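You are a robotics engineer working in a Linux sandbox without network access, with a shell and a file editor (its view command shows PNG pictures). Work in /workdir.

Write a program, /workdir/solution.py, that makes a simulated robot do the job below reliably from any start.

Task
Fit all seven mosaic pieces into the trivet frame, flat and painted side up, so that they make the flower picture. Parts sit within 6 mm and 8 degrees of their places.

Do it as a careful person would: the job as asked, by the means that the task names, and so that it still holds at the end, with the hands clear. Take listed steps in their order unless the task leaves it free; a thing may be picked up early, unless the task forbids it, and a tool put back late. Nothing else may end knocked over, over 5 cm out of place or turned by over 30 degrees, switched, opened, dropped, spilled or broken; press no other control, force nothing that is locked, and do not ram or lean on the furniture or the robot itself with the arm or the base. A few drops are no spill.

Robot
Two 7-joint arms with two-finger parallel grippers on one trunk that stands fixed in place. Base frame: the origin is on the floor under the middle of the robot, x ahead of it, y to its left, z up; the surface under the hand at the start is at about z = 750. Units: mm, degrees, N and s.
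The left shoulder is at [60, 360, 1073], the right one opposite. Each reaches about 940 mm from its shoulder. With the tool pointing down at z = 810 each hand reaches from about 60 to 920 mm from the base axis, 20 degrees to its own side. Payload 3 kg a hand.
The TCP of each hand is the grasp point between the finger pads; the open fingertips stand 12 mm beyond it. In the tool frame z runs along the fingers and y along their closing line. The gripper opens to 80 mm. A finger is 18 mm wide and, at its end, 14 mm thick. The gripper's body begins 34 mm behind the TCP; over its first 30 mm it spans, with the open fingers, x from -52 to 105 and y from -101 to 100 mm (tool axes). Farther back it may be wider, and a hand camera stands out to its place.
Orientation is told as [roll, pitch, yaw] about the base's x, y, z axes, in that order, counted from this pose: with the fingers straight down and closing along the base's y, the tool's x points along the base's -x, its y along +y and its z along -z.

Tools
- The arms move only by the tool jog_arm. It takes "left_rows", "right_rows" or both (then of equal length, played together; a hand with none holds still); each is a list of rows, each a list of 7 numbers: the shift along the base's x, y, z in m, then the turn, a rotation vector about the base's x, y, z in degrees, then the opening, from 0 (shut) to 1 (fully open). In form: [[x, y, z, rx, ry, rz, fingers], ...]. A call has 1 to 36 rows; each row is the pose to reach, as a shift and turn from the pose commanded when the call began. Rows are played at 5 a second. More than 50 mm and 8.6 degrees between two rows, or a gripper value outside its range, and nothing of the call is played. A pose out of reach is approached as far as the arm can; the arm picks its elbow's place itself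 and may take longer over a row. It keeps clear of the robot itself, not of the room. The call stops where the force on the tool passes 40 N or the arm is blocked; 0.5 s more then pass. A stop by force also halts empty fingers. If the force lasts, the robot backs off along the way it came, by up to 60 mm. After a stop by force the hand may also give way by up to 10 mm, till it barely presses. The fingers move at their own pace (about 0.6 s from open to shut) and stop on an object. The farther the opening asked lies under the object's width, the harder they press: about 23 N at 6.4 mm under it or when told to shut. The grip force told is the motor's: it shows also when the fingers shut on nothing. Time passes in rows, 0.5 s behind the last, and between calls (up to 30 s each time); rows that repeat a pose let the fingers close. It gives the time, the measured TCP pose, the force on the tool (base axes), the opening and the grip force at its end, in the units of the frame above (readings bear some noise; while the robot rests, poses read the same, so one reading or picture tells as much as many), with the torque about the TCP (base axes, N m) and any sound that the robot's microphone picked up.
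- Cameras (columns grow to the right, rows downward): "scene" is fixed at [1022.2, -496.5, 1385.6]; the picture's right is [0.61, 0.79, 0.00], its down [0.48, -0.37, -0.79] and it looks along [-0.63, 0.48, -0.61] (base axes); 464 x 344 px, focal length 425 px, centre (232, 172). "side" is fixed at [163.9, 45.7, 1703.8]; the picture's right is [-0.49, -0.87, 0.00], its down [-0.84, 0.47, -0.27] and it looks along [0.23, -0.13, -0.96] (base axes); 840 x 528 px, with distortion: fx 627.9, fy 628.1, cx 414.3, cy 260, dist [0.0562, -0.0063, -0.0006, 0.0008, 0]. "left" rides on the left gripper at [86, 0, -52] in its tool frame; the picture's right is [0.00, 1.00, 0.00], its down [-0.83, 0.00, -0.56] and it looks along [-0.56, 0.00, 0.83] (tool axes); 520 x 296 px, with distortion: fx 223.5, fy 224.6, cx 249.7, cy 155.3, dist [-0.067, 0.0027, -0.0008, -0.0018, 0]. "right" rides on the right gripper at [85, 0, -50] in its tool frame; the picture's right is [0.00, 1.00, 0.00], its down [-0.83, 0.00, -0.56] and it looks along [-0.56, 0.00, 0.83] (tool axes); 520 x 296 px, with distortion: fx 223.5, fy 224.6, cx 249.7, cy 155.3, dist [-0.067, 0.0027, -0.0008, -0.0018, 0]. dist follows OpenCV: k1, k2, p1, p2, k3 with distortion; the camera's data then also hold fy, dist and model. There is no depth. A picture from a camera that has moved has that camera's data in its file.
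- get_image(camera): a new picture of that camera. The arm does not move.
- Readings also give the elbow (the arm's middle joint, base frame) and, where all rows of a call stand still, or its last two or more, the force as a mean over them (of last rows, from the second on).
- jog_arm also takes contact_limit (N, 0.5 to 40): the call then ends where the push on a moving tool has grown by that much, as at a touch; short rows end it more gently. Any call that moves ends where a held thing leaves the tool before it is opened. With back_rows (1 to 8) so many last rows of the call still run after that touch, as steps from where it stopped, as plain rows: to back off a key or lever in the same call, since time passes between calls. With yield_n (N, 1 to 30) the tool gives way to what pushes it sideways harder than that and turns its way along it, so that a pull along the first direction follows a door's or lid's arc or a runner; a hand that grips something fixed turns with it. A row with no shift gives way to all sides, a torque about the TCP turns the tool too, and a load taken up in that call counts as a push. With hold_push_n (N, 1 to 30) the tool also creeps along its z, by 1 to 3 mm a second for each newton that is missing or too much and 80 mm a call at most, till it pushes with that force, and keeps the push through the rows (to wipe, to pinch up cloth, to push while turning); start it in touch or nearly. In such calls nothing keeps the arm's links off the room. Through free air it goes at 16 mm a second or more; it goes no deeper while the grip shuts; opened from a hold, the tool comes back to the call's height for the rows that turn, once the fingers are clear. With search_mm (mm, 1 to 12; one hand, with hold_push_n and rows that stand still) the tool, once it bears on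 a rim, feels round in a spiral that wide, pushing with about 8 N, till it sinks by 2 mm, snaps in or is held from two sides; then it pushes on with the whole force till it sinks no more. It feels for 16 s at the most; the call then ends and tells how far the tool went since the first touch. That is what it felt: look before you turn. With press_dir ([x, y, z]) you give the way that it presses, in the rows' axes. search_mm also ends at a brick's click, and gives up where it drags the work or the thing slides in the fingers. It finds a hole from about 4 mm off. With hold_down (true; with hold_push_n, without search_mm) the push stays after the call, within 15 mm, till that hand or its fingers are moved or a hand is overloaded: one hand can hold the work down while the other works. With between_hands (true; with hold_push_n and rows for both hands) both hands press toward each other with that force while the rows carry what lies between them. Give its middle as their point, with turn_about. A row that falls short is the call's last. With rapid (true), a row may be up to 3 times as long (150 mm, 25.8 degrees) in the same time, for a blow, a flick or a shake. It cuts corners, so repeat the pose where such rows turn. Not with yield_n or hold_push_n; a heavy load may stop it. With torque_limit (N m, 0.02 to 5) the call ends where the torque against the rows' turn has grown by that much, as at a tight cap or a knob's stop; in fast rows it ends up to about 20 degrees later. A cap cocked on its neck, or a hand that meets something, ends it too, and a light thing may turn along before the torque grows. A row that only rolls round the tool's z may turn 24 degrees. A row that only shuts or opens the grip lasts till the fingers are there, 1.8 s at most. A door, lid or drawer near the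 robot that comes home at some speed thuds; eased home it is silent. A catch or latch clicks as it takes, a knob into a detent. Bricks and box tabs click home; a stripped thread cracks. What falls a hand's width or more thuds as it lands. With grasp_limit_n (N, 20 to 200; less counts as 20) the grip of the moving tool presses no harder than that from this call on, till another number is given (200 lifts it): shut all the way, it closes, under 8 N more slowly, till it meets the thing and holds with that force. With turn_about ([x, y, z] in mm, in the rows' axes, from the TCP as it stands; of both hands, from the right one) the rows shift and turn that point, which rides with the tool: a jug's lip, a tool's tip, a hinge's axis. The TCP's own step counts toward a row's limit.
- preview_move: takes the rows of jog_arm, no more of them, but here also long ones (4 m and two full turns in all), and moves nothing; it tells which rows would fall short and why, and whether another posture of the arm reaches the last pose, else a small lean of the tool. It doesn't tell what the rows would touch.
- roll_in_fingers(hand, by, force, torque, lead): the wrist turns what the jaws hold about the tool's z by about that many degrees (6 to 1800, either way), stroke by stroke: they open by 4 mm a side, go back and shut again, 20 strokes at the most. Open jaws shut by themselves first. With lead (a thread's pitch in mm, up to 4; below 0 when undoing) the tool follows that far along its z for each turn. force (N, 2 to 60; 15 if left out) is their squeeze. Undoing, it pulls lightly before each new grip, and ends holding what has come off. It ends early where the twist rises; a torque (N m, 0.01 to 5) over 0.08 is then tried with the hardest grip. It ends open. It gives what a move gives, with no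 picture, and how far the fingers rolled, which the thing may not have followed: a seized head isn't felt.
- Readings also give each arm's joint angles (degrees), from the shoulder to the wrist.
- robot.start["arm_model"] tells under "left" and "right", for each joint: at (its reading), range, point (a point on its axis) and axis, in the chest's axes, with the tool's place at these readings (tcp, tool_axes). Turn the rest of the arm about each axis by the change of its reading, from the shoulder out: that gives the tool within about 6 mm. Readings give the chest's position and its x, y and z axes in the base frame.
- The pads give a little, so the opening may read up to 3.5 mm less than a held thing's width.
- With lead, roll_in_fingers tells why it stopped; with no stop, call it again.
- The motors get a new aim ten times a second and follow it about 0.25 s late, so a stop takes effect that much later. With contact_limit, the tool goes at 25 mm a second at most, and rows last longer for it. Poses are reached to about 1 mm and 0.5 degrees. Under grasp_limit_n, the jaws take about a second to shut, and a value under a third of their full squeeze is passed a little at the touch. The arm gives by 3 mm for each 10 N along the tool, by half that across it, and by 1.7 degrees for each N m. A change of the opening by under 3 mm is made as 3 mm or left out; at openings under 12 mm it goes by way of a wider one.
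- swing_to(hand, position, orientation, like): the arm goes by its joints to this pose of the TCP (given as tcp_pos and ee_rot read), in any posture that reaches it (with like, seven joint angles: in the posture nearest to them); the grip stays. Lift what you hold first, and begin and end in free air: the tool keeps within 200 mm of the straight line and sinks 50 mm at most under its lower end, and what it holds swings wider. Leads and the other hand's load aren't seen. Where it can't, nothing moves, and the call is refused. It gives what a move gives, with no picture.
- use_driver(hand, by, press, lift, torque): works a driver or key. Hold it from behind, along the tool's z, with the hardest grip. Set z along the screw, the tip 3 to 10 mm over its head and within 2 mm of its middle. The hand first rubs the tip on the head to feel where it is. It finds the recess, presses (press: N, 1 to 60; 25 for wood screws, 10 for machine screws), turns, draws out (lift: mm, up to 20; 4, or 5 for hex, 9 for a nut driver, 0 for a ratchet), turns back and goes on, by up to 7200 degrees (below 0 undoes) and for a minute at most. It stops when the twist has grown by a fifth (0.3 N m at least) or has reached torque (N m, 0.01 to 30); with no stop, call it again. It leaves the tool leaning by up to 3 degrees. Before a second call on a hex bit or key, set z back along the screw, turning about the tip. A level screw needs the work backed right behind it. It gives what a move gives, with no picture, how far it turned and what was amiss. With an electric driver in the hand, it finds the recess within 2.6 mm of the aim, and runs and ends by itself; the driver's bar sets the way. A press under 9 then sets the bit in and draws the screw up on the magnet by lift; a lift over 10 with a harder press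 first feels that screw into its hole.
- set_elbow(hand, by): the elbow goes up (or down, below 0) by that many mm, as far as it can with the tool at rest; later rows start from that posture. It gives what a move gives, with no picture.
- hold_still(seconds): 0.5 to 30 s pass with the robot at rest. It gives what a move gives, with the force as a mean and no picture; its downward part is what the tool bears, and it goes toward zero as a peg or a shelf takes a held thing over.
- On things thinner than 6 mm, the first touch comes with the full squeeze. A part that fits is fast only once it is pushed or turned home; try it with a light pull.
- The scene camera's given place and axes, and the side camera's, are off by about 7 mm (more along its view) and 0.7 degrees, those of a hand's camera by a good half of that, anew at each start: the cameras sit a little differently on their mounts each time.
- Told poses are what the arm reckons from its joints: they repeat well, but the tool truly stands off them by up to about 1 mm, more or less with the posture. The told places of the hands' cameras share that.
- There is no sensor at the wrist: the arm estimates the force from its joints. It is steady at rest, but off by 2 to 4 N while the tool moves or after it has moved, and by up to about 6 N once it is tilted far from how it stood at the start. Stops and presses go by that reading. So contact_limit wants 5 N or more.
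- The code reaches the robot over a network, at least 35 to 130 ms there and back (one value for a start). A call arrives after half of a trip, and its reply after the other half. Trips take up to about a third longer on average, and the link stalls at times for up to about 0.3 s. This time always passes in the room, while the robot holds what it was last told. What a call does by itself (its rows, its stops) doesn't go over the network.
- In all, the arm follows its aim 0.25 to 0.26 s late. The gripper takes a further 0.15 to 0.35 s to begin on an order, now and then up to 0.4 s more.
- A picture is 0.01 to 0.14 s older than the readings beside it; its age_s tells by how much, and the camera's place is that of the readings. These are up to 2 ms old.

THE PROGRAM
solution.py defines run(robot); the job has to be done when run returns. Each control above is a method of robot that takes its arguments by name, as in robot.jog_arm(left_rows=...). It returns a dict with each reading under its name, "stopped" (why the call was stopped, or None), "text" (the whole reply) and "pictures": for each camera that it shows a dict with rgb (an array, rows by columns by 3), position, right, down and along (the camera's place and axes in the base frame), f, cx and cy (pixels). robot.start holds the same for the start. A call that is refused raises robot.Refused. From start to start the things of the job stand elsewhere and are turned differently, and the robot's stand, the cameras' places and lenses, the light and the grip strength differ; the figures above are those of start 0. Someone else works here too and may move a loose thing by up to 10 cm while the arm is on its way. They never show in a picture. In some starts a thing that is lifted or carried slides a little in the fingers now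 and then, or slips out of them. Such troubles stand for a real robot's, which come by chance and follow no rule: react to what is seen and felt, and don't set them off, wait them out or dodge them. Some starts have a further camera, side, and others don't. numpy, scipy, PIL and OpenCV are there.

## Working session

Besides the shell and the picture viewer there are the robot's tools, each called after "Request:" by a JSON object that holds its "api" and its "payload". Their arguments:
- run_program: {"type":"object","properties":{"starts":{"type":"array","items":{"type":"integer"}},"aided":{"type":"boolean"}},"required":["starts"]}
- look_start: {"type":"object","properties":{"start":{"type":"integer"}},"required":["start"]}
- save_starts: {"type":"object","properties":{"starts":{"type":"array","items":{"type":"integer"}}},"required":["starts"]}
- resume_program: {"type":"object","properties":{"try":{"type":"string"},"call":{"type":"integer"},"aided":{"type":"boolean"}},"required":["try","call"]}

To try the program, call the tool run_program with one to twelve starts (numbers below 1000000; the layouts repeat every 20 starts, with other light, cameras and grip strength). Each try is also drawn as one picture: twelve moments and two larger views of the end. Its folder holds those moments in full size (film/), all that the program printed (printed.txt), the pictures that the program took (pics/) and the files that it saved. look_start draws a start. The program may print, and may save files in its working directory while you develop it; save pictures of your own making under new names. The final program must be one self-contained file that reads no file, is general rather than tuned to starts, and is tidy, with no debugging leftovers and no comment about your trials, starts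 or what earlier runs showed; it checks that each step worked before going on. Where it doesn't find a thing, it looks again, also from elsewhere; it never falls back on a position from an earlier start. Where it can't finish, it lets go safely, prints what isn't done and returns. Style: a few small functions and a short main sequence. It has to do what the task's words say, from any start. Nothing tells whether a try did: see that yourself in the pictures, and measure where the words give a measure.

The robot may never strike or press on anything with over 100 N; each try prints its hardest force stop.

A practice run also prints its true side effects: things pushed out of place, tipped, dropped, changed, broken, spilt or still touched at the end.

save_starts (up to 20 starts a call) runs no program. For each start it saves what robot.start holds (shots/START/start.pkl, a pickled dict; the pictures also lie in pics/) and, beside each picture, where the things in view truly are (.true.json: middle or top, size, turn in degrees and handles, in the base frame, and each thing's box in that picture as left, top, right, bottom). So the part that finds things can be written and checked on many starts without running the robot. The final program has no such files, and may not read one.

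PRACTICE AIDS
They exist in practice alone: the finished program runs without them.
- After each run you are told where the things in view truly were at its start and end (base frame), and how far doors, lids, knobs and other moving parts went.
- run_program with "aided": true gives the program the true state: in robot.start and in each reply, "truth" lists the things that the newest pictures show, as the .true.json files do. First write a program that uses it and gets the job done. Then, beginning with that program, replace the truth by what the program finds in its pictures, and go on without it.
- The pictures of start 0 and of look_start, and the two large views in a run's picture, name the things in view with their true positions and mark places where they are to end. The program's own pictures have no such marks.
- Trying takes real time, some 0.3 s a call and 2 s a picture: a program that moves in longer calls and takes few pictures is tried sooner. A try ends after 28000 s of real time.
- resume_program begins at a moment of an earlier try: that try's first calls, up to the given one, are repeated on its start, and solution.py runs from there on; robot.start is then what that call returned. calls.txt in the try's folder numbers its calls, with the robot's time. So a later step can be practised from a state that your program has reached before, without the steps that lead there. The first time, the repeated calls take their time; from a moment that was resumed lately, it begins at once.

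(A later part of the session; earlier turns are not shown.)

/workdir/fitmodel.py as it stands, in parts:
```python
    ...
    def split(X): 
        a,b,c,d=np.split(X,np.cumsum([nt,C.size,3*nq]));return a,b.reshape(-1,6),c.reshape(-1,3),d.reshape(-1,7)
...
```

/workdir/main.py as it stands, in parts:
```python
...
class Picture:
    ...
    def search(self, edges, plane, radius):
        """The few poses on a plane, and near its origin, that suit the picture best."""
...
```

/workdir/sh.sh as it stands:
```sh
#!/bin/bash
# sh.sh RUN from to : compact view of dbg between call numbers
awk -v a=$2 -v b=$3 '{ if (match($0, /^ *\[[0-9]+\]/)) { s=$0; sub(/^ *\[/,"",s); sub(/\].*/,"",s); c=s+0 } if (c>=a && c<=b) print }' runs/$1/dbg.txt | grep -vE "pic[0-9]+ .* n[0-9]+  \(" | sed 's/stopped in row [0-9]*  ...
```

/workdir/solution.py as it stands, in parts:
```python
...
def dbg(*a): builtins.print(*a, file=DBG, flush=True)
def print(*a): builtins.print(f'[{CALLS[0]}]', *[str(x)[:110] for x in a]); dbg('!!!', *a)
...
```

Request:
{"api": "run_program", "payload": {"starts": [222,224,225,227,228,231,233,234,236,249]}}

```text
start 222: the program ran to its end; ended at 613 s after 322 calls; force stops 0; side effects: none; picture: runs/026_start222/film.png
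truly, at the start (base frame, mm): trivet frame middle [706.0, 103.0, 756.0], turned -93.0 degrees; mosaic piece middle [661.0, -147.0, 756.0], turned 69.0 degrees; mosaic piece middle [604.0, -284.0, 756.0], turned 43.0 degrees; mosaic piece middle [772.0, 239.0, 756.0], turned -174.0 degrees; mosaic piece middle [624.0, 262.0, 756.0], turned 60.0 degrees; mosaic piece middle [587.0, 356.0, 756.0], turned -40.0 degrees; mosaic piece middle [742.0, -283.0, 756.0], turned 125.0 degrees; mosaic piece middle [652.0, -51.0, 756.0], turned 172.0 degrees; new tea light middle [880.0, 210.0, 761.0], turned -90.0 degrees
truly, at the end (base frame, mm): trivet frame middle [709.0, 103.0, 756.0], turned -92.0 degrees; mosaic piece middle [706.0, 99.0, 764.0], turned -92.0 degrees; mosaic piece middle [748.0, 142.0, 764.0], turned -92.0 degrees; mosaic piece middle [754.0, 89.0, 764.0], turned -92.0 degrees; mosaic piece middle [736.0, 58.0, 764.0], turned -92.0 degrees; mosaic piece middle [670.0, 65.0, 764.0], turned -92.0 degrees; mosaic piece middle [665.0, 126.0, 764.0], turned -92.0 degrees; mosaic piece middle [684.0, 147.0, 764.0], turned -92.0 degrees
truly, parts that move: pink booklet cover turns from 0 (shut) to 178 (open) degrees: -0 at the start, -0 to -0 on the way, -0 at the end; lighter trigger slides from 0 (shut) to 8 (open) mm: -0 at the start, -0 to -0 on the way, -0 at the end
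[7] The left hand didn't feel a piece where it was seen.
[160] INJECT top petals [1.2 8.9] -5
[163] injected drop
[218] INJECT stem [ 10.1 -49. ] -18
[221] injected drop
[268] INJECT flower centre [ -3.4 -17.7] 11
[271] injected drop
[322] The mosaic is complete.
[322] real 696 cpu 121 pictures 82

start 224: the program ran to its end; ended at 591 s after 334 calls; force stops 0; side effects: none; picture: runs/026_start224/film.png
truly, at the start (base frame, mm): trivet frame middle [607.0, 55.0, 756.0], turned 3.0 degrees; mosaic piece middle [488.0, -300.0, 756.0], turned -61.0 degrees; mosaic piece middle [626.0, -151.0, 756.0], turned 23.0 degrees; mosaic piece middle [585.0, 305.0, 756.0], turned 157.0 degrees; mosaic piece middle [450.0, 59.0, 756.0], turned 162.0 degrees; mosaic piece middle [533.0, 214.0, 756.0], turned -21.0 degrees; mosaic piece middle [472.0, -188.0, 756.0], turned -89.0 degrees; mosaic piece middle [449.0, -72.0, 756.0], turned 160.0 degrees; lid middle [905.0, -190.0, 969.0], turned -50.0 degrees; new tea light middle [730.0, 160.0, 761.0], turned -90.0 degrees; new tea light middle [742.0, 215.0, 761.0], turned -90.0 degrees; amber candle holder middle [800.0, 100.0, 767.0], turned -90.0 degrees; candle snuffer middle [848.0, 261.0, 759.0], turned -90.0 degrees; water bottle middle [905.0, -190.0, 862.0], turned -50.0 degrees; pink booklet cover middle [787.0, -360.0, 753.0], turned to -0.0 degrees (shut 0.0, open 178.0); pink booklet middle [787.0, -359.0, 751.0], turned -98.0 degrees
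truly, at the end (base frame, mm): trivet frame middle [606.0, 55.0, 756.0], turned 4.0 degrees; mosaic piece middle [604.0, 52.0, 764.0], turned -86.0 degrees; mosaic piece middle [641.0, 98.0, 764.0], turned -86.0 degrees; mosaic piece middle [652.0, 47.0, 764.0], turned -86.0 degrees; mosaic piece middle [637.0, 13.0, 764.0], turned -86.0 degrees; mosaic piece middle [572.0, 13.0, 764.0], turned -86.0 degrees; mosaic piece middle [560.0, 74.0, 764.0], turned -86.0 degrees; mosaic piece middle [576.0, 97.0, 764.0], turned -86.0 degrees
truly, parts that move: pink booklet cover turns from 0 (shut) to 178 (open) degrees: -0 at the start, -0 to -0 on the way, -0 at the end; lighter trigger slides from 0 (shut) to 8 (open) mm: -0 at the start, -0 to -0 on the way, -0 at the end
[23] The right hand didn't feel a piece where it was seen.
[140] The left hand didn't get there: stopped in row 4 (left hand): the held thing left the tool; the commanded pose
[198] INJECT top petals [-9.2 23.2] 14
[201] injected drop
[257] INJECT stem [-1.9 -5.7] 0
[260] injected drop
[309] INJECT flower centre [-1.3 -3.8] 0
[312] injected drop
[334] The mosaic is complete.
[334] real 657 cpu 109 pictures 88

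start 225: the program ran to its end; ended at 977 s after 464 calls; force stops 0; side effects: none; picture: runs/026_start225/film.png
truly, at the start (base frame, mm): trivet frame middle [751.0, 68.0, 756.0], turned -9.0 degrees; mosaic piece middle [588.0, -139.0, 756.0], turned -74.0 degrees; mosaic piece middle [763.0, -97.0, 756.0], turned 13.0 degrees; mosaic piece middle [728.0, 380.0, 756.0], turned 150.0 degrees; mosaic piece middle [738.0, 230.0, 756.0], turned -116.0 degrees; mosaic piece middle [591.0, 399.0, 756.0], turned 54.0 degrees; mosaic piece middle [778.0, -224.0, 756.0], turned -103.0 degrees; mosaic piece middle [626.0, 248.0, 756.0], turned 34.0 degrees; new tea light middle [880.0, 260.0, 761.0], turned -90.0 degrees; new tea light middle [892.0, 315.0, 761.0], turned -90.0 degrees
truly, at the end (base frame, mm): trivet frame middle [747.0, 80.0, 756.0], turned -9.0 degrees; mosaic piece middle [744.0, 77.0, 764.0], turned -99.0 degrees; mosaic piece middle [790.0, 114.0, 764.0], turned -98.0 degrees; mosaic piece middle [790.0, 61.0, 764.0], turned -99.0 degrees; mosaic piece middle [768.0, 33.0, 764.0], turned -98.0 degrees; mosaic piece middle [704.0, 47.0, 764.0], turned -98.0 degrees; mosaic piece middle [709.0, 108.0, 764.0], turned -98.0 degrees; mosaic piece middle [728.0, 127.0, 764.0], turned -99.0 degrees
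truly, parts that move: pink booklet cover turns from 0 (shut) to 178 (open) degrees: -0 at the start, -0 to -0 on the way, -0 at the end; lighter trigger slides from 0 (shut) to 8 (open) mm: -0 at the start, -0 to -0 on the way, -0 at the end
[65] The right hand didn't get there: stopped in row 4 (right hand): the held thing left the tool; the commanded po
[87] The two dots isn't seen where it was expected.
[196] INJECT top petals [-5.  24.5] -9
[199] injected drop
[257] INJECT stem [  7.4 -34.2] 0
[260] injected drop
[309] The left hand didn't get there: stopped in row 6 (left hand): the held thing left the tool; the commanded pose
[336] The left hand didn't get there: stopped in row 5 (left hand): the held thing left the tool; the commanded pose
[359] The left hand didn't get there: stopped in row 4 (left hand): the held thing left the tool; the commanded pose
[383] The left hand didn't get there: stopped in row 5 (left hand): the held thing left the tool; the commanded pose
[415] The left hand didn't get there: stopped in row 5 (left hand): the held thing left the tool; the commanded pose
[464] The mosaic is complete.
[464] real 1025 cpu 207 pictures 127

start 227: the program ran to its end; ended at 837 s after 430 calls; force stops 0; side effects: none; picture: runs/026_start227/film.png
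truly, at the start (base frame, mm): trivet frame middle [779.0, 43.0, 756.0], turned -97.0 degrees; mosaic piece middle [640.0, 43.0, 756.0], turned -173.0 degrees; mosaic piece middle [757.0, -123.0, 756.0], turned -157.0 degrees; mosaic piece middle [816.0, 299.0, 756.0], turned -32.0 degrees; mosaic piece middle [826.0, 203.0, 756.0], turned -130.0 degrees; mosaic piece middle [705.0, 270.0, 756.0], turned -98.0 degrees; mosaic piece middle [831.0, -236.0, 756.0], turned -26.0 degrees; mosaic piece middle [725.0, -220.0, 756.0], turned -41.0 degrees
truly, at the end (base frame, mm): trivet frame middle [742.0, 64.0, 756.0], turned -96.0 degrees; mosaic piece middle [739.0, 61.0, 764.0], turned -95.0 degrees; mosaic piece middle [784.0, 100.0, 764.0], turned -96.0 degrees; mosaic piece middle [786.0, 48.0, 764.0], turned -96.0 degrees; mosaic piece middle [765.0, 18.0, 764.0], turned -95.0 degrees; mosaic piece middle [701.0, 28.0, 764.0], turned -96.0 degrees; mosaic piece middle [700.0, 90.0, 764.0], turned -95.0 degrees; mosaic piece middle [721.0, 110.0, 764.0], turned -95.0 degrees
truly, parts that move: lighter trigger slides from 0 (shut) to 8 (open) mm: -0 at the start, -0 to -0 on the way, -0 at the end; pink booklet cover turns from 0 (shut) to 178 (open) degrees: -0 at the start, -0 to -0 on the way, -0 at the end
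[183] INJECT top petals [ 2.5 24.9] 6
[186] injected drop
[244] INJECT stem [ 2.4 -5.5] 1
[247] injected drop
[299] INJECT flower centre [ -3.8 -11.4] -13
[302] injected drop
[332] The left hand didn't get there: it fell short.
[358] The left hand didn't get there: it fell short.
[383] The left hand didn't get there: it fell short.
[430] The mosaic is complete.
[430] real 887 cpu 155 pictures 121

start 228: the program ran to its end; ended at 527 s after 278 calls; force stops 0; side effects: none; picture: runs/026_start228/film.png
truly, at the start (base frame, mm): trivet frame middle [664.0, 126.0, 756.0], turned -94.0 degrees; mosaic piece middle [521.0, 11.0, 756.0], turned -87.0 degrees; mosaic piece middle [553.0, -108.0, 756.0], turned 11.0 degrees; mosaic piece middle [559.0, 374.0, 756.0], turned -68.0 degrees; mosaic piece middle [592.0, 286.0, 756.0], turned 95.0 degrees; mosaic piece middle [681.0, 369.0, 756.0], turned 110.0 degrees; mosaic piece middle [666.0, -95.0, 756.0], turned -19.0 degrees; mosaic piece middle [487.0, 172.0, 756.0], turned 36.0 degrees; lid middle [955.0, -90.0, 969.0], turned -50.0 degrees; new tea light middle [792.0, 315.0, 761.0], turned -90.0 degrees; new tea light middle [780.0, 260.0, 761.0], turned -90.0 degrees; pink booklet cover middle [837.0, -260.0, 753.0], turned to -0.0 degrees (shut 0.0, open 178.0); pink booklet middle [837.0, -259.0, 751.0], turned -98.0 degrees; water bottle middle [955.0, -90.0, 862.0], turned -50.0 degrees; candle snuffer middle [898.0, 361.0, 759.0], turned -90.0 degrees; amber candle holder middle [850.0, 200.0, 767.0], turned -90.0 degrees
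truly, at the end (base frame, mm): trivet frame middle [668.0, 124.0, 756.0], turned -95.0 degrees; mosaic piece middle [665.0, 121.0, 764.0], turned -95.0 degrees; mosaic piece middle [709.0, 161.0, 764.0], turned -95.0 degrees; mosaic piece middle [711.0, 108.0, 764.0], turned -95.0 degrees; mosaic piece middle [691.0, 79.0, 764.0], turned -95.0 degrees; mosaic piece middle [627.0, 89.0, 764.0], turned -95.0 degrees; mosaic piece middle [627.0, 150.0, 764.0], turned -93.0 degrees; mosaic piece middle [647.0, 170.0, 764.0], turned -95.0 degrees
truly, parts that move: pink booklet cover turns from 0 (shut) to 178 (open) degrees: -0 at the start, -0 to -0 on the way, -0 at the end; lighter trigger slides from 0 (shut) to 8 (open) mm: -0 at the start, -0 to -0 on the way, -0 at the end
[7] The left hand didn't feel a piece where it was seen.
[154] INJECT top petals [-4.5  7.8] 1
[157] injected drop
[212] INJECT stem [ 0.7 -3.9] 1
[215] injected drop
[278] The mosaic is complete.
[278] real 559 cpu 88 pictures 72

start 231: the program ran to its end; ended at 534 s after 290 calls; force stops 0; side effects: none; picture: runs/026_start231/film.png
truly, at the start (base frame, mm): trivet frame middle [707.0, -23.0, 756.0], turned -4.0 degrees; mosaic piece middle [536.0, -136.0, 756.0], turned -158.0 degrees; mosaic piece middle [593.0, -358.0, 756.0], turned 142.0 degrees; mosaic piece middle [687.0, 141.0, 756.0], turned -149.0 degrees; mosaic piece middle [549.0, -36.0, 756.0], turned -77.0 degrees; mosaic piece middle [578.0, 136.0, 756.0], turned 26.0 degrees; mosaic piece middle [717.0, -313.0, 756.0], turned 129.0 degrees; mosaic piece middle [635.0, -209.0, 756.0], turned -17.0 degrees; new tea light middle [842.0, 115.0, 761.0], turned -90.0 degrees; new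 tea light middle [830.0, 60.0, 761.0], turned -90.0 degrees; candle snuffer middle [948.0, 161.0, 759.0], turned -90.0 degrees; amber candle holder middle [900.0, 0.0, 767.0], turned -90.0 degrees
truly, at the end (base frame, mm): trivet frame middle [709.0, -22.0, 756.0], turned -4.0 degrees; mosaic piece middle [706.0, -26.0, 764.0], turned -94.0 degrees; mosaic piece middle [750.0, 15.0, 764.0], turned -94.0 degrees; mosaic piece middle [752.0, -39.0, 764.0], turned -93.0 degrees; mosaic piece middle [734.0, -68.0, 764.0], turned -94.0 degrees; mosaic piece middle [669.0, -59.0, 764.0], turned -94.0 degrees; mosaic piece middle [668.0, 1.0, 764.0], turned -95.0 degrees; mosaic piece middle [686.0, 23.0, 764.0], turned -94.0 degrees
truly, parts that move: lighter trigger slides from 0 (shut) to 8 (open) mm: -0 at the start, -0 to -0 on the way, -0 at the end; pink booklet cover turns from 0 (shut) to 178 (open) degrees: -0 at the start, -0 to -0 on the way, -0 at the end
[7] The left hand didn't feel a piece where it was seen.
[155] INJECT top petals [-17.4  46.9] -15
[158] injected drop
[210] INJECT stem [ 1.1 -5.9] -3
[213] injected drop
[238] INJECT flower centre [-15. -10.] -6
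[241] injected drop
[290] The mosaic is complete.
[290] real 575 cpu 95 pictures 79

start 233: the program ran to its end; ended at 510 s after 277 calls; force stops 0; side effects: none; picture: runs/026_start233/film.png
truly, at the start (base frame, mm): trivet frame middle [644.0, 103.0, 756.0], turned -93.0 degrees; mosaic piece middle [632.0, -192.0, 756.0], turned -7.0 degrees; mosaic piece middle [667.0, -115.0, 756.0], turned 102.0 degrees; mosaic piece middle [686.0, 249.0, 756.0], turned 119.0 degrees; mosaic piece middle [527.0, 260.0, 756.0], turned 19.0 degrees; mosaic piece middle [661.0, 345.0, 756.0], turned -51.0 degrees; mosaic piece middle [508.0, -35.0, 756.0], turned 75.0 degrees; mosaic piece middle [453.0, 101.0, 756.0], turned -156.0 degrees; new tea light middle [780.0, 210.0, 761.0], turned -90.0 degrees; new tea light middle [792.0, 265.0, 761.0], turned -90.0 degrees; lid middle [955.0, -140.0, 969.0], turned -50.0 degrees; pink booklet cover middle [837.0, -310.0, 753.0], turned to -0.0 degrees (shut 0.0, open 178.0); pink booklet middle [837.0, -309.0, 751.0], turned -98.0 degrees; amber candle holder middle [850.0, 150.0, 767.0], turned -90.0 degrees; candle snuffer middle [898.0, 311.0, 759.0], turned -90.0 degrees; water bottle middle [955.0, -140.0, 862.0], turned -50.0 degrees
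truly, at the end (base frame, mm): trivet frame middle [644.0, 105.0, 756.0], turned -93.0 degrees; mosaic piece middle [640.0, 101.0, 764.0], turned -92.0 degrees; mosaic piece middle [683.0, 144.0, 764.0], turned -93.0 degrees; mosaic piece middle [688.0, 91.0, 764.0], turned -93.0 degrees; mosaic piece middle [669.0, 60.0, 764.0], turned -93.0 degrees; mosaic piece middle [604.0, 67.0, 764.0], turned -93.0 degrees; mosaic piece middle [600.0, 128.0, 764.0], turned -93.0 degrees; mosaic piece middle [619.0, 150.0, 764.0], turned -93.0 degrees
truly, parts that move: pink booklet cover turns from 0 (shut) to 178 (open) degrees: -0 at the start, -0 to -0 on the way, -0 at the end; lighter trigger slides from 0 (shut) to 8 (open) mm: -0 at the start, -0 to -0 on the way, -0 at the end
[136] INJECT top petals [-2. 50.] -49
[139] injected drop
[218] INJECT flower centre [ -1.4 -35. ] 10
[221] injected drop
[257] INJECT flower centre [-0.2 -3.3] 1
[260] injected drop
[277] The mosaic is complete.
[277] real 590 cpu 102 pictures 73

start 234: the program ran to its end; ended at 516 s after 294 calls; force stops 0; side effects: none; picture: runs/026_start234/film.png
truly, at the start (base frame, mm): trivet frame middle [736.0, -1.0, 756.0], turned -91.0 degrees; mosaic piece middle [611.0, -292.0, 756.0], turned -7.0 degrees; mosaic piece middle [733.0, -155.0, 756.0], turned 167.0 degrees; mosaic piece middle [596.0, -34.0, 756.0], turned 12.0 degrees; mosaic piece middle [629.0, 204.0, 756.0], turned 112.0 degrees; mosaic piece middle [764.0, 145.0, 756.0], turned 50.0 degrees; mosaic piece middle [774.0, -320.0, 756.0], turned 44.0 degrees; mosaic piece middle [632.0, -157.0, 756.0], turned -15.0 degrees; new tea light middle [892.0, 165.0, 761.0], turned -90.0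 degrees; new tea light middle [880.0, 110.0, 761.0], turned -90.0 degrees; candle snuffer middle [998.0, 211.0, 759.0], turned -90.0 degrees
truly, at the end (base frame, mm): trivet frame middle [722.0, -17.0, 756.0], turned -93.0 degrees; mosaic piece middle [719.0, -19.0, 764.0], turned -92.0 degrees; mosaic piece middle [761.0, 22.0, 764.0], turned -92.0 degrees; mosaic piece middle [766.0, -31.0, 764.0], turned -92.0 degrees; mosaic piece middle [748.0, -62.0, 764.0], turned -93.0 degrees; mosaic piece middle [683.0, -54.0, 764.0], turned -93.0 degrees; mosaic piece middle [678.0, 7.0, 764.0], turned -93.0 degrees; mosaic piece middle [697.0, 28.0, 764.0], turned -93.0 degrees
truly, parts that move: lighter trigger slides from 0 (shut) to 8 (open) mm: -0 at the start, -0 to -0 on the way, -0 at the end; pink booklet cover turns from 0 (shut) to 178 (open) degrees: -0 at the start, -0 to -0 on the way, -0 at the end
[162] INJECT top petals [-6.  -0.1] 4
[165] injected drop
[229] INJECT stem [ 20.  -45.8] 23
[232] injected drop
[294] The mosaic is complete.
[294] real 549 cpu 77 pictures 73

start 236: the program ran to its end; ended at 599 s after 358 calls; force stops 0; side effects: none; picture: runs/026_start236/film.png
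truly, at the start (base frame, mm): trivet frame middle [684.0, 42.0, 756.0], turned -88.0 degrees; mosaic piece middle [490.0, -268.0, 756.0], turned -118.0 degrees; mosaic piece middle [624.0, -152.0, 756.0], turned 21.0 degrees; mosaic piece middle [615.0, 244.0, 756.0], turned -90.0 degrees; mosaic piece middle [541.0, 42.0, 756.0], turned -32.0 degrees; mosaic piece middle [520.0, 178.0, 756.0], turned -4.0 degrees; mosaic piece middle [606.0, -260.0, 756.0], turned -75.0 degrees; mosaic piece middle [458.0, -104.0, 756.0], turned -173.0 degrees; new tea light middle [780.0, 160.0, 761.0], turned -90.0 degrees; new tea light middle [792.0, 215.0, 761.0], turned -90.0 degrees
truly, at the end (base frame, mm): trivet frame middle [686.0, 40.0, 756.0], turned -89.0 degrees; mosaic piece middle [683.0, 36.0, 764.0], turned -89.0 degrees; mosaic piece middle [723.0, 81.0, 764.0], turned -89.0 degrees; mosaic piece middle [730.0, 30.0, 764.0], turned -90.0 degrees; mosaic piece middle [715.0, -3.0, 764.0], turned -89.0 degrees; mosaic piece middle [649.0, 0.0, 764.0], turned -89.0 degrees; mosaic piece middle [641.0, 61.0, 764.0], turned -89.0 degrees; mosaic piece middle [660.0, 83.0, 764.0], turned -89.0 degrees
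truly, parts that move: lighter trigger slides from 0 (shut) to 8 (open) mm: -0 at the start, -0 to -0 on the way, -0 at the end; pink booklet cover turns from 0 (shut) to 178 (open) degrees: -0 at the start, -0 to -0 on the way, -0 at the end
[23] The right hand didn't feel a piece where it was seen.
[226] INJECT stem [-1.  -8.9] 0
[229] injected drop
[254] INJECT stem [ 3.1 -0.5] 2
[257] injected drop
[302] INJECT flower centre [-13.3 -21.2] -2
[305] injected drop
[358] The mosaic is complete.
[358] real 689 cpu 99 pictures 89

start 249: the program ran to its end; ended at 637 s after 314 calls; force stops 0; side effects: none; picture: runs/026_start249/film.png
truly, at the start (base frame, mm): trivet frame middle [819.0, -85.0, 756.0], turned 106.0 degrees; mosaic piece middle [670.0, -339.0, 756.0], turned 113.0 degrees; mosaic piece middle [666.0, -215.0, 756.0], turned 0.0 degrees; mosaic piece middle [684.0, 186.0, 756.0], turned -7.0 degrees; mosaic piece middle [617.0, 92.0, 756.0], turned 168.0 degrees; mosaic piece middle [693.0, 80.0, 756.0], turned 171.0 degrees; mosaic piece middle [775.0, -309.0, 756.0], turned 89.0 degrees; mosaic piece middle [646.0, -94.0, 756.0], turned -140.0 degrees
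truly, at the end (base frame, mm): trivet frame middle [778.0, -97.0, 756.0], turned 106.0 degrees; mosaic piece middle [776.0, -101.0, 764.0], turned -73.0 degrees; mosaic piece middle [802.0, -48.0, 764.0], turned -74.0 degrees; mosaic piece middle [823.0, -94.0, 764.0], turned -73.0 degrees; mosaic piece middle [816.0, -131.0, 764.0], turned -74.0 degrees; mosaic piece middle [753.0, -146.0, 764.0], turned -74.0 degrees; mosaic piece middle [729.0, -90.0, 764.0], turned -74.0 degrees; mosaic piece middle [740.0, -64.0, 764.0], turned -73.0 degrees
truly, parts that move: pink booklet cover turns from 0 (shut) to 178 (open) degrees: -0 at the start, -0 to -0 on the way, -0 at the end; lighter trigger slides from 0 (shut) to 8 (open) mm: -0 at the start, -0 to -0 on the way, -0 at the end
[150] INJECT top petals [-5.5 10.7] 3
[153] injected drop
[176] SLIDE top petals (825.8,-88.1,777.2 yaw -73.6 tilt 11.0) [array([-0.5, -2.3]), array([ 2.8, -1.7])]
[198] SLIDE top petals (828.0,-89.5,776.7 yaw -74.6 tilt 10.4) [array([-2.8, -2.7]), array([ 0.4, -2. ])]
[217] INJECT stem [  8.8 -33.9] 27
[220] injected drop
[268] INJECT flower centre [-10.2 -22.8] -16
[271] injected drop
[314] The mosaic is complete.
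[314] real 712 cpu 129 pictures 80
```

```bash
cd /workdir && ./sh.sh 026_start225 296 464 | grep -vE "entry|pic[0-9]+ (two|three|side|leaves|top|stem)" | cut -c1-200
```

```text
    [296] ease [ 0.1  0.4  0.5 -0.  -0.  -0. ] F [1.9, 0.5, 1.9] w 39.9
[298] EXAMINE stem
    -> (702.3,102.7,769.5 yaw -99.1 tilt 0.4) seated [ 1.8  0.4 -0.5  0.2 -0.3  0.1]
    pic79 trivet frame  0.98/0.95 n1601 [-0.1  0.9 -0.3 -0.2 -0.2 -0. ] (746.5,79.7,761.7 yaw -99.2 tilt 0.3)
    enclose [0. 0.] frame err []
    LAID stem[-0.7  1.9  0. ] top p[-0.2  0.1 -0. ] leave[-0.8  0.6 -0. ] side [ 0.1 -0.3  0. ] three[-0.1 -0.8 -0.2] two d[-0.6  0.2  0.2] strays []
[302] t=613.5 GRASP flower centre left cost 28.1 w 54.6 grip (0.1,-2.2,8.0 yaw -61.7 tilt 0.0) to place
    pic80 flower centre 0.94/0.90 n288 [-0.6  0.8 -0.4 -0.1 -0.1 -1.5] (587.5,-136.9,761.6 yaw -74.6 tilt 0.2)
    [306] ease [-0.3  0.  -0.6  0.2 -0.1  0.2] F [0.2, -0.8, 0.6] w 63.0
    width 53.5 32.1 yaw -136
    [309] stop: the held thing left the tool; the commanded pose is now the  [-57.3 -79.    0.3  -0.2  -0.2   9.1] [0.7, -1.8, 0.0] w 31.1
!!! The left hand didn't get there: the held thing left the tool; the commanded pose is now the measured one.
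[322] SURVEY 
    trivet frame (745.1,80.2,762.0 yaw -99.4 tilt 0.0) 
    flower centre (630.0,-70.9,762.0 yaw -80.1 tilt 0.0) ['stem', 'top petals', 'leaves', 'side petals', 'three dots', 'two dots']
    pic85 trivet frame  0.97/0.94 n1909 [ 2.4  0.6 -0.1 -0.1  0.1  1.7] (747.6,80.8,761.9 yaw -97.7 tilt 0.2)
    enclose [0.  0.3] frame err []
    LAID stem[-0.6  1.9  0.1] top p[ 0.2  0.1 -0. ] leave[-0.8  0.5 -0.2] side [ 0.4 -0.3  0.2] three[ 0.1 -0.8 -0.1] two d[-0.4  0.3  0.2] strays []
[325] t=660.1 GRASP flower centre left cost 28.3 w 57.6 grip (-0.9,0.9,8.0 yaw 45.4 tilt 0.0) to place
    pic86 flower centre 0.76/0.88 n235 [ 0.6 -0.4 -0.   0.6 -0.4 -1.5] (630.7,-71.3,762.0 yaw -81.5 tilt 0.7)
    pic87 flower centre 0.90/0.89 n278 [ 1.4 -0.3 -0.3  0.8  0.1 -1.5] (631.5,-71.2,761.7 yaw -81.5 tilt 0.8)
    [333] ease [ 0.  -0.1 -0.3 -0.1 -0.1  0.2] F [-1.1, -0.8, 0.5] w 66.1
    width 56.7 32.0 yaw -36
    [336] stop: the held thing left the tool; the commanded pose is now the  [-52.3 -68.8   0.1   0.4  -0.    7.2] [0.2, 0.4, -0.2] w 3.1
!!! The left hand didn't get there: the held thing left the tool; the commanded pose is now the measured one.
[348] SURVEY 
    trivet frame (745.5,80.2,762.0 yaw -99.2 tilt 0.0) 
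    flower centre (672.0,-30.1,762.0 yaw -85.0 tilt 0.0) ['stem', 'top petals', 'leaves', 'side petals', 'three dots', 'two dots']
    pic92 trivet frame  0.97/0.95 n1917 [ 1.9  0.5 -0.2 -0.3  0.1  1.6] (747.4,80.8,761.8 yaw -97.7 tilt 0.3)
    enclose [0.  0.1] frame err []
    LAID stem[-0.6  1.9  0. ] top p[ 0.2  0.1 -0. ] leave[-0.8  0.5 -0.3] side [ 0.5 -0.3  0.2] three[ 0.2 -0.8 -0.1] two d[-0.4  0.3  0.2] strays []
[351] t=715.6 GRASP flower centre left cost 29.6 w 52.8 grip (4.1,-0.2,8.0 yaw -17.9 tilt 0.0) to place
    pic93 flower centre 0.87/0.86 n267 [ 1.8 -2.8 -0.5 -0.4 -0.4 -0.1] (673.9,-32.9,761.5 yaw -85.1 tilt 0.5)
    [357] ease [-0.2 -0.2 -0.3  0.1 -0.1  0.1] F [-0.6, 0.2, 0.5] w 60.5
    width 52.1 32.2 yaw -103
    [359] stop: the held thing left the tool; the commanded pose is now the  [ 0.4  0.5 -0.6  0.  -0.   0.1] [-1.1, -1.1, 1.4] w 21.0
!!! The left hand didn't get there: the held thing left the tool; the commanded pose is now the measured one.
[371] SURVEY 
    trivet frame (745.4,80.7,762.0 yaw -99.2 tilt 0.0) 
    flower centre (673.1,-35.4,762.0 yaw -85.2 tilt 0.0) ['stem', 'top petals', 'leaves', 'side petals', 'three dots', 'two dots']
    pic98 trivet frame  0.98/0.96 n1924 [ 2.1  0.3 -0.2 -0.3  0.   1.6] (747.5,81.0,761.8 yaw -97.6 tilt 0.3)
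    enclose [0.  0.1] frame err []
    LAID stem[-0.6  1.8  0. ] top p[ 0.3  0.1 -0. ] leave[-0.8  0.5 -0.3] side [ 0.5 -0.3  0.1] three[ 0.2 -0.8 -0.1] two d[-0.3  0.3  0.2] strays []
[374] t=764.6 GRASP flower centre left cost 30.9 w 54.8 grip (0.9,0.3,8.0 yaw 107.7 tilt 0.0) to place
    pic99 flower centre 0.93/0.90 n285 [ 1.8 -1.5 -0.2  0.9  0.1 -1.2] (674.9,-36.9,761.8 yaw -86.4 tilt 0.9)
    [380] ease [ 0.1 -0.2 -0.3  0.  -0.   0.1] F [-0.5, -0.3, 0.5] w 63.0
    width 53.9 31.5 yaw 21
    [383] stop: the held thing left the tool; the commanded pose is now the  [-13.8 -21.9   0.6  -0.    0.    1.9] [-0.1, -1.1, 0.1] w 0.0
!!! The left hand didn't get there: the held thing left the tool; the commanded pose is now the measured one.
[395] SURVEY 
    trivet frame (745.3,80.5,762.0 yaw -99.2 tilt 0.0) 
    flower centre (731.6,57.2,790.7 yaw -95.6 tilt 0.0) ['stem', 'top petals', 'leaves', 'side petals', 'three dots', 'two dots']
[395] EXAMINE flower centre
    pic104 flower centre 0.88/0.78 n272 [-28.4 -57.5 -17.3  23.4  -3.5  -0.6] (703.2,-0.3,773.4 yaw -96.2 tilt 23.6)
    pic105 flower centre 0.85/0.57 n220 [-28.5 -56.9 -17.3  23.9  -4.3  -0.5] (703.1,0.4,773.3 yaw -96.1 tilt 24.2)
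    pic106 flower centre 0.28/0.41 n50 [ 64.6 -14.2 -31.4 -32.5   9.5 -35.6] (796.2,43.1,759.3 yaw -132.3 tilt 33.4)
    pic107 flower centre 0.74/0.65 n218 [-28.9 -57.  -17.2  23.7  -3.8  -0.6] (702.6,0.2,773.4 yaw -96.2 tilt 24.0)
    -> (703.2,-0.3,773.4 yaw -96.2 tilt 23.6) NOT SEATED [-40.1 -78.9   3.4  23.3  -4.2   3. ]
    pic108 trivet frame  0.97/0.94 n1820 [ 2.4  0.7 -0.5 -0.3  0.   1.6] (747.7,81.1,761.5 yaw -97.6 tilt 0.3)
    enclose [0.  0.1] frame err []
    LAID stem[-0.6  1.8  0. ] top p[ 0.3  0.1 -0.1] leave[-0.8  0.5 -0.3] side [ 0.6 -0.3  0.1] three[ 0.2 -0.9 -0.2] two d[-0.3  0.3  0.2] strays ['flower centre']
[405] t=847.8 GRASP flower centre left cost 33.0 w 52.6 grip (-0.1,-1.3,8.0 yaw -6.4 tilt 0.0) to place
    pic109 flower centre 0.83/0.63 n257 [-2.6 -0.2 -0.3  0.2 -0.2 -1.4] (700.5,-0.5,773.1 yaw -97.6 tilt 23.9)
    pic110 flower centre 0.85/0.67 n262 [-2.6  0.8 -0.6  0.2  0.3 -1.4] (700.6,0.6,772.8 yaw -97.7 tilt 23.7)
    [413] ease [ 0.1  0.2  0.5 -0.1  0.  -0.2] F [1.2, 0.3, 1.0] w 60.5
    width 52.1 31.7 yaw -104
    [415] stop: the held thing left the tool; the commanded pose is now the  [-0.2 -0.1 -0.4 -0.1  0.1 -0.1] [-0.4, 1.0, -1.2] w 0.0
!!! The left hand didn't get there: the held thing left the tool; the commanded pose is now the measured one.
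[427] SURVEY 
    trivet frame (745.6,80.5,762.0 yaw -99.0 tilt 0.0) 
    flower centre (700.2,-11.9,766.9 yaw -107.3 tilt 16.0) ['stem', 'top petals', 'leaves', 'side petals', 'three dots', 'two dots']
[427] EXAMINE flower centre
    pic115 flower centre 0.92/0.88 n283 [ 3.2  1.9  3.3 -0.4  0.5  1.4] (703.4,-10.1,770.1 yaw -105.9 tilt 15.5)
    pic116 flower centre 0.88/0.76 n271 [ 3.6  2.2  2.5 -0.7 -0.5  1.1] (703.8,-9.7,769.3 yaw -106.1 tilt 15.4)
    pic117 flower centre 0.90/0.86 n277 [ 3.2  1.6  2.9 -0.3  0.6  1.4] (703.4,-10.4,769.8 yaw -105.9 tilt 15.6)
    pic118 flower centre 0.87/0.73 n267 [ 3.2  1.8  3.3 -0.8 -0.1  1.4] (703.4,-10.1,770.1 yaw -105.9 tilt 15.2)
    -> (703.4,-10.1,770.1 yaw -105.9 tilt 15.5) NOT SEATED [-40.1 -88.8   0.1  15.4  -1.1  -6.9]
    pic119 trivet frame  0.98/0.95 n1920 [ 2.1  0.5 -0.2 -0.3  0.   1.4] (747.7,81.0,761.8 yaw -97.6 tilt 0.3)
    enclose [0. 0.] frame err []
    LAID stem[-0.6  1.8 -0. ] top p[ 0.3  0.1 -0.1] leave[-0.8  0.6 -0.3] side [ 0.6 -0.4  0.1] three[ 0.2 -0.9  0. ] two d[-0.3  0.3  0.2] strays ['flower centre']
[437] t=931.7 GRASP flower centre left cost 37.1 w 54.6 grip (0.1,-2.2,8.0 yaw 118.3 tilt 0.0) to place
    pic120 flower centre 0.91/0.83 n280 [-0.3 -0.8 -0.8  1.  -0.2 -1.3] (703.1,-10.9,769.3 yaw -107.3 tilt 16.5)
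    [443] ease [-0.4 -0.2  0.6 -0.1 -0.2  0.2] F [-0.2, -0.1, 0.2] w 63.0
    width 53.5 32.0 yaw 11
    pic121 flower centre 0.81/0.60 n237 [-0.2 -0.8  0.7 -0.   0.3 -0.1] (745.5,78.4,790.9 yaw -98.0 tilt 0.4)
    follow [-0.5 -1.2 -1.5]
    [449] ease [ 0.2 -0.   0.2  0.1  0.3 -0.3] F [0.7, 0.9, 0.2] w 53.5
    [450] ease [ 0.2  0.1  0.2 -0.1 -0.4 -0.1] F [0.8, 0.3, -0.2] w 53.5
    [451] ease [ 0.2  0.1 -0.5 -0.1 -0.4 -0.1] F [1.2, -0.2, -0.4] w 53.5
[453] EXAMINE flower centre
    pic122 flower centre 0.93/0.89 n285 [-0.4 -0.1 -5.1  1.2  0.8  0.2] (745.4,77.5,769.6 yaw -99.2 tilt 1.2)
    pic123 flower centre 0.95/0.93 n292 [-0.1  0.8 -5.5  1.1  0.8  0.2] (745.6,78.3,769.2 yaw -99.2 tilt 1.1)
    pic124 flower centre 0.93/0.94 n287 [-0.4 -0.  -5.2  0.7  0.8 -0.1] (745.3,77.5,769.5 yaw -99.5 tilt 0.7)
    pic125 flower centre 0.93/0.88 n286 [-0.9 -0.7 -5.7 -0.1  0.5 -0.1] (744.8,76.9,769.0 yaw -99.4 tilt 0.2)
    -> (745.6,78.3,769.2 yaw -99.2 tilt 1.1) seated [ 0.4  0.4 -0.8  1.   0.4 -0.1]
    pic126 trivet frame  0.98/0.96 n1888 [-0.6  0.1 -0.6 -0.3 -0.3 -0. ] (746.6,79.8,761.4 yaw -99.2 tilt 0.4)
    pic126 flower centre 0.93/0.87 n285 [-0.6 -0.9 -0.1  0.   0.  -0.3] (745.0,77.5,769.9 yaw -99.5 tilt 0.0)
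    enclose [-0.1  0. ] frame err []
    LAID flowe[ 0.5  0.6 -0.3] stem[-0.6  1.8 -0.1] top p[ 0.2  0.3 -0.2] leave[-0.7  0.7 -0.2] side [ 0.5 -0.3 -0.1] three[ 0.1 -0.9 -0.3] two d[-0.4  0.4  0.1] strays [
!!! The mosaic is complete.
!!! real 1025 cpu 207 pictures 127
```

```bash
cd /workdir && ./sh.sh 026_start227 300 430 | grep -vE "entry|pic[0-9]+ (two|three|side|leaves|top|stem)" | cut -c1-200
```

```text
[315] SURVEY 
    trivet frame (744.5,63.0,762.0 yaw -95.0 tilt 0.0) 
    flower centre (737.0,50.1,815.2 yaw -108.5 tilt 0.2) ['stem', 'top petals', 'leaves', 'side petals', 'three dots', 'two dots']
[315] EXAMINE flower centre
    pic77 flower centre 0.92/0.86 n283 [  0.4   4.2 -36.2 -18.2   5.7   3.9] (737.4,54.3,778.9 yaw -104.6 tilt 19.0)
    pic78 flower centre 0.90/0.82 n277 [  0.2   4.6 -36.2 -17.7   6.6   4. ] (737.2,54.7,779.0 yaw -104.5 tilt 18.8)
    pic79 flower centre 0.88/0.82 n270 [  0.6   4.1 -36.3 -18.1   5.6   3.7] (737.6,54.1,778.8 yaw -104.8 tilt 18.8)
    pic80 flower centre 0.33/0.91 n103 [  0.7   3.3 -34.1 -18.2   5.6   3.9] (737.7,53.4,781.1 yaw -104.6 tilt 18.9)
    -> (737.4,54.3,778.9 yaw -104.6 tilt 19.0) NOT SEATED [ -5.2  -6.8   8.9 -18.6   3.7  -9.5]
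    pic81 trivet frame  0.98/0.96 n1868 [-1.4  0.  -0.3  0.1 -0.   0.4] (743.1,63.0,761.7 yaw -94.7 tilt 0.1)
    enclose [0. 0.] frame err []
    LAID stem[-0.3 -0.5  0.2] top p[-0.2  0.3 -0.2] leave[-0.7  0.8  0.3] side [ 0.4 -0.3  0.1] three[ 0.2 -0.9 -0.1] two d[-0.7  0.4 -0.3] strays ['flower centre']
[325] t=620.3 GRASP flower centre left cost 31.2 w 52.6 grip (-0.1,-1.3,8.0 yaw -6.4 tilt 0.0) to place
    pic82 flower centre 0.88/0.81 n272 [ 0.  -0.7 -0.1 -0.1  0.8 -0.5] (737.4,53.5,778.8 yaw -105.0 tilt 19.3)
    pic83 flower centre 0.86/0.77 n264 [ 0.6 -0.3  0.5 -0.2  0.9 -0.5] (738.0,54.0,779.4 yaw -104.9 tilt 19.4)
    [332] stop: None [ 0.1  1.4 -0.1  5.6 -5.2 34.2] [1.0, -0.5, -1.9] w 61.0
!!! The left hand didn't get there: it fell short.
[341] SURVEY 
    trivet frame (744.7,63.3,762.0 yaw -95.0 tilt 0.0) 
    flower centre (737.4,54.3,778.9 yaw -104.6 tilt 19.0) ['stem', 'top petals', 'leaves', 'side petals', 'three dots', 'two dots']
[341] EXAMINE flower centre
    pic88 flower centre 0.91/0.86 n280 [ 0.2  0.4 -0.  -0.2 -0.2  0.1] (737.5,54.7,778.9 yaw -104.6 tilt 19.1)
    pic89 flower centre 0.91/0.84 n279 [ 0.   0.7  0.1  0.1  0.9 -0.1] (737.4,55.0,779.0 yaw -104.5 tilt 19.1)
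    pic90 flower centre 0.92/0.85 n283 [-0.1  0.1  0.2 -0.1 -0.4 -0.1] (737.3,54.4,779.2 yaw -104.7 tilt 18.9)
    pic91 flower centre 0.33/0.91 n103 [ 0.1 -0.7  1.2  0.2 -0.4  0.1] (737.5,53.6,780.2 yaw -104.6 tilt 18.7)
    -> (737.3,54.4,779.2 yaw -104.7 tilt 18.9) NOT SEATED [ -5.5  -6.9   9.2 -18.6   3.4  -9.6]
    pic92 trivet frame  0.98/0.96 n1880 [-1.7 -0.1 -0.3 -0.   0.1  0.4] (743.0,63.2,761.7 yaw -94.6 tilt 0.1)
    enclose [0. 0.] frame err []
    LAID stem[-0.4 -0.6  0.2] top p[-0.2  0.3 -0.2] leave[-0.7  0.8  0.3] side [ 0.4 -0.3  0.1] three[ 0.2 -0.9 -0.1] two d[-0.7  0.5 -0.3] strays ['flower centre']
[351] t=676.9 GRASP flower centre left cost 31.6 w 52.8 grip (7.9,-1.5,8.0 yaw -17.9 tilt 0.0) to place
    pic93 flower centre 0.87/0.74 n269 [-0.6 -0.8 -0.2  0.   1.1 -0.4] (736.7,53.6,778.9 yaw -104.9 tilt 19.2)
    pic94 flower centre 0.88/0.81 n270 [ 0.8 -0.6 -0.2 -0.2  1.1 -0.4] (738.1,53.8,779.0 yaw -105.0 tilt 19.4)
    [358] stop: None [ 0.   1.3  0.2  6.1 -5.4 35.7] [1.0, 0.0, -1.6] w 61.0
!!! The left hand didn't get there: it fell short.
[368] SURVEY 
    trivet frame (744.7,63.4,762.0 yaw -95.0 tilt 0.0) 
    flower centre (737.3,54.4,779.2 yaw -104.7 tilt 18.9) ['stem', 'top petals', 'leaves', 'side petals', 'three dots', 'two dots']
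[368] EXAMINE flower centre
    pic99 flower centre 0.92/0.85 n284 [ 0.3  0.2 -0.4 -0.2  0.3  0.1] (737.7,54.5,778.7 yaw -104.6 tilt 19.2)
    pic100 flower centre 0.90/0.83 n277 [ 0.1  0.1 -0.2  0.1 -0.   0. ] (737.4,54.5,778.9 yaw -104.7 tilt 18.8)
    pic101 flower centre 0.90/0.84 n277 [-0.1  0.1  0.   0.1  1.3 -0.1] (737.2,54.5,779.2 yaw -104.6 tilt 19.2)
    pic102 flower centre 0.33/0.91 n103 [ 0.2 -0.6  1.2  0.3  0.   0.2] (737.6,53.8,780.4 yaw -104.5 tilt 18.6)
    -> (737.7,54.5,778.7 yaw -104.6 tilt 19.2) NOT SEATED [ -5.2  -6.9   8.7 -18.8   3.6  -9.5]
    pic103 trivet frame  0.98/0.96 n1879 [-2.2 -0.2 -0.4  0.   0.1  0.4] (742.6,63.1,761.6 yaw -94.6 tilt 0.1)
    enclose [0. 0.] frame err []
    LAID stem[-0.4 -0.6  0.2] top p[-0.2  0.3 -0.2] leave[-0.7  0.8  0.2] side [ 0.4 -0.3  0.1] three[ 0.2 -0.9 -0.1] two d[-0.6  0.4 -0.3] strays ['flower centre']
[378] t=735.5 GRASP flower centre left cost 44.7 w 52.8 grip (9.8,-2.1,8.0 yaw 162.1 tilt 0.0) to place
    pic104 flower centre 0.62/0.88 n191 [-0.5 -0.   1.3  0.2  0.2 -0.4] (737.1,54.5,780.1 yaw -105.0 tilt 19.0)
    [383] stop: None [ 0.   1.3 -0.3  1.1 -2.5 30.4] [1.4, -0.3, -0.7] w 61.0
!!! The left hand didn't get there: it fell short.
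[392] SURVEY 
    trivet frame (745.0,63.7,762.0 yaw -94.9 tilt 0.0) 
    flower centre (737.7,54.5,778.7 yaw -104.6 tilt 19.2) ['stem', 'top petals', 'leaves', 'side petals', 'three dots', 'two dots']
[392] EXAMINE flower centre
    pic109 flower centre 0.93/0.88 n285 [-0.2  0.3  0.4  0.   0.1 -0.1] (737.4,54.8,779.1 yaw -104.6 tilt 19.2)
    pic110 flower centre 0.91/0.84 n279 [-0.4 -0.   0.3  0.1 -0.2 -0.1] (737.3,54.5,779.0 yaw -104.8 tilt 19.0)
    pic111 flower centre 0.90/0.81 n276 [-0.5  0.3  0.   0.4  0.9 -0.1] (737.1,54.9,778.8 yaw -104.5 tilt 19.1)
    pic112 flower centre 0.34/0.91 n104 [-0.3 -0.5  1.1  0.5 -0.5 -0.1] (737.3,54.0,779.8 yaw -104.7 tilt 18.6)
    -> (737.4,54.8,779.1 yaw -104.6 tilt 19.2) NOT SEATED [ -5.7  -6.9   9.1 -18.8   3.7  -9.6]
    pic113 trivet frame  0.98/0.96 n1875 [-2.2 -0.3 -0.4  0.   0.1  0.3] (742.8,63.3,761.6 yaw -94.6 tilt 0.1)
    enclose [0. 0.] frame err []
    LAID stem[-0.4 -0.6  0.1] top p[-0.1  0.3 -0.2] leave[-0.7  0.8  0.2] side [ 0.4 -0.3  0.1] three[ 0.2 -0.9 -0.2] two d[-0.6  0.4 -0.3] strays ['flower centre']
[402] t=786.8 GRASP flower centre left cost 43.2 w 52.6 grip (-0.1,-1.3,8.0 yaw -6.4 tilt 0.0) to place
    pic114 flower centre 0.89/0.81 n275 [-0.3 -1.3 -0.3  0.2  0.8 -0.5] (737.2,53.6,778.8 yaw -105.0 tilt 19.3)
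    [408] ease [ 0.3 -0.   0.1  0.  -0.3  0.2] F [0.1, 0.0, -1.6] w 61.0
    width 51.8 44.9 yaw -111
    pic115 flower centre 0.81/0.64 n233 [ 0.9 -0.3  0.3  0.  -0.5  0.5] (741.5,61.0,790.3 yaw -94.2 tilt 0.6)
    follow [ 0.2 -0.5 -0.4]
    [414] ease [-0.4 -0.2 -0.3  0.2 -0.1  0.3] F [0.8, -0.6, -1.7] w 51.8
    [415] ease [-0.5 -0.1 -0.2  0.2 -0.1  0. ] F [0.9, -0.9, -1.7] w 51.8
    [416] ease [ 0.5 -0.3  0.6 -0.3  0.1  0. ] F [1.0, -0.6, -2.3] w 51.8
[418] EXAMINE flower centre
    pic116 flower centre 0.92/0.88 n283 [-0.   0.3 -6.5  0.4  0.6 -0.1] (741.2,60.8,769.2 yaw -95.1 tilt 0.7)
    pic117 flower centre 0.94/0.90 n290 [-0.4  0.7 -6.2  0.8  0.   0. ] (740.9,61.2,769.6 yaw -95.0 tilt 0.5)
    pic118 flower centre 0.94/0.92 n289 [ 0.2  0.7 -5.9  0.4  0.8 -0.1] (741.4,61.2,769.9 yaw -95.2 tilt 0.9)
    pic119 flower centre 0.92/0.89 n282 [-0.4  1.1 -6.1  1.1 -0.2 -0.1] (740.8,61.6,769.7 yaw -95.2 tilt 0.8)
    -> (741.4,61.2,769.9 yaw -95.2 tilt 0.9) seated [ 0.4  0.3 -0.1  0.   0.9 -0.1]
    pic120 trivet frame  0.99/0.98 n1926 [ 0.   0.7 -0.4 -0.1 -0.   0.1] (743.0,63.5,761.6 yaw -95.0 tilt 0.1)
    pic120 flower centre 0.91/0.94 n279 [0.1 0.4 0.  0.  0.  0.3] (741.5,61.5,770.0 yaw -94.9 tilt 0.0)
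    enclose [0. 0.] frame err []
    LAID flowe[-0.   0.4  0. ] stem[-0.5 -0.5  0. ] top p[-0.2  0.3 -0.2] leave[-0.6  0.8  0.2] side [ 0.3 -0.4  0. ] three[ 0.2 -0.9 -0.3] two d[-0.5  0.4 -0.2] strays [
!!! The mosaic is complete.
!!! real 887 cpu 155 pictures 121
```

```bash
cd /workdir && cat > t_slips.py <<'EOF'
import glob,re,collections
st=collections.defaultdict(lambda:[0,0]); per=[]
for f in sorted(glob.glob('runs/0[12]*_start*/dbg.txt')):
    cur=None; seq=''
    recs=[]
    for l in open(f):
        m=re.search(r'GRASP (.*) (left|right) cost .* w ([\d.]+) grip \([^,]+,[^,]+,([\d.]+) yaw \S+ tilt ([\d.]+)\)',l)
        if m: cur=dict(name=m[1],hand=m[2],z=m[4],tilt=m[5],slip=0,held=0,F=None); recs.append(cur)
        elif cur and l.startswith('    width'): cur['held']=1; cur['F']=float(l.split()[2])
        elif cur and 'stop:' in l and 'left the tool' in l: cur['slip']=1
    recs=[r for r in recs if r['held'] and r['name']!='trivet frame']
    if any(r['slip'] for r in recs):
        print(f.split('/')[1], ' '.join((r['name'][:2]+r['name'][-1]+r['hand'][0].upper()+('*' if r['slip'] else '')) for r in recs), 'F', round(sum(r['F'] for r in recs)/len(recs)))
        for r in recs:
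            st[r['name'],r['z']][0]+=1; st[r['name'],r['z']][1]+=r['slip']
for k in sorted(st): print(k,st[k])
EOF
python t_slips.py
```

```text
011_start11 twsR twsL thsR thsL thsL sisR* twsL F 24
011_start12 twsR thsL thsL sisL* sisR lesR* F 36
011_start8 twsL thsL* thsL sisL lesL tosL tosL stmR fleL F 25
017_start14 twsR thsL* thsL sisL lesR tosR lesL F 44
017_start18 twsL* twsL thsL sisL lesR lesL tosL stmR fleL F 23
017_start19 twsR thsL* thsL sisL* sisL lesR lesL tosL stmR fleR F 33
018_start14 twsR thsL* thsL sisL thsL lesR lesR tosR* tosR stmR stmR fleR fleR F 44
018_start3 twsL thsL sisL* sisL lesL tosL stmR stmL fleL F 41
020_start11 twsR thsR thsL sisR lesR* lesR lesL tosL stmR fleL fleR F 24
020_start19 twsR thsL thsL sisL lesR lesL tosL tosL stmR* stmR stmL fleR F 33
020_start6 twsL thsL thsL sisL lesL lesL tosL stmR stmR stmL fleR* fleR F 41
020_start8 twsL thsL thsL sisL lesL lesL tosL stmR* stmR fleL F 25
021_start101 twsL thsL sisL* sisR* sisR lesR* twsL twsL lesR* twsL lesL twsL lesL tosL tosL lesL* lesL lesL lesL tosL stmR stmL stmL fleR fleL F 35
021_start103 twsL twsL thsL sisL lesL tosL tosL stmL fleL* fleL F 42
021_start104 twsR thsL sisL lesL tosL* tosL tosR stmL stmR fleR fleL F 26
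021_start107 fleR twsR* twsL thsL* thsL sisL lesR tosL tosL stmR* stmR* stmR fleL fleL F 32
021_start109 twsR thsR sisR sisR lesR lesR lesR lesR lesR lesR lesR lesR tosR* tosR stmR* stmR stmR fleR F 26
021_start114 twsR thsL sisL sisR lesR* lesL lesL lesL tosR stmR stmR fleR fleR fleR F 36
021_start115 tosR twsL thsL sisL lesR* lesR lesL tosR tosL tosL stmR stmL fleR fleL F 42
022_start109 twsR* twsR thsR sisR lesR tosR F 26
022_start114 twsR thsL sisL sisR lesR* lesR thsL thsL lesR lesL tosR stmR stmR fleR F 36
022_start149 twsR thsR sisR lesR tosR tosR stmR fleR* fleR F 21
022_start16 twsL* twsL thsL sisL lesL* lesL* lesR tosL stmR fleR F 34
024_start109 twsR thsR sisR* sisR lesR tosR stmR fleR F 26
024_start149 twsR thsR sisR lesR* lesR tosR stmR fleR F 21
024_start155 tosR* tosR tosR twsL thsL sisL lesR tosR* tosR tosL stmR fleR fleL F 28
024_start169 twsR thsR sisR sisR lesR tosR stmR fleR* fleR F 29
025_start206 twsL thsL sisL* sisR lesL tosL stmR stmR fleR F 36
025_start210 twsL thsL sisR lesR tosL stmR fleR* fleR F 24
025_start229 twsR thsR* thsR sisR lesR tosR* tosR* tosR stmR fleR F 22
026_start224 twsR thsL thsL sisL lesL* lesL tosL tosL tosR stmL stmL fleR F 43
026_start225 twsR* twsL thsL sisL lesL tosL tosL stmR stmL fleL* fleL* fleL* fleL* fleL* fleL F 32
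('flower centre', '6.5') [3, 0]
('flower centre', '8.0') [45, 10]
('leaves', '6.5') [63, 11]
('leaves', '8.4') [3, 1]
('side petals', '6.5') [43, 8]
('stem', '6.5') [47, 5]
('stem', '9.9') [1, 0]
('three dots', '6.5') [49, 6]
('top petals', '6.5') [42, 4]
('top petals', '8.0') [1, 0]
('top petals', '9.3') [1, 0]
('top petals', '9.9') [10, 3]
('two dots', '6.5') [43, 5]
('two dots', '8.4') [1, 0]
```

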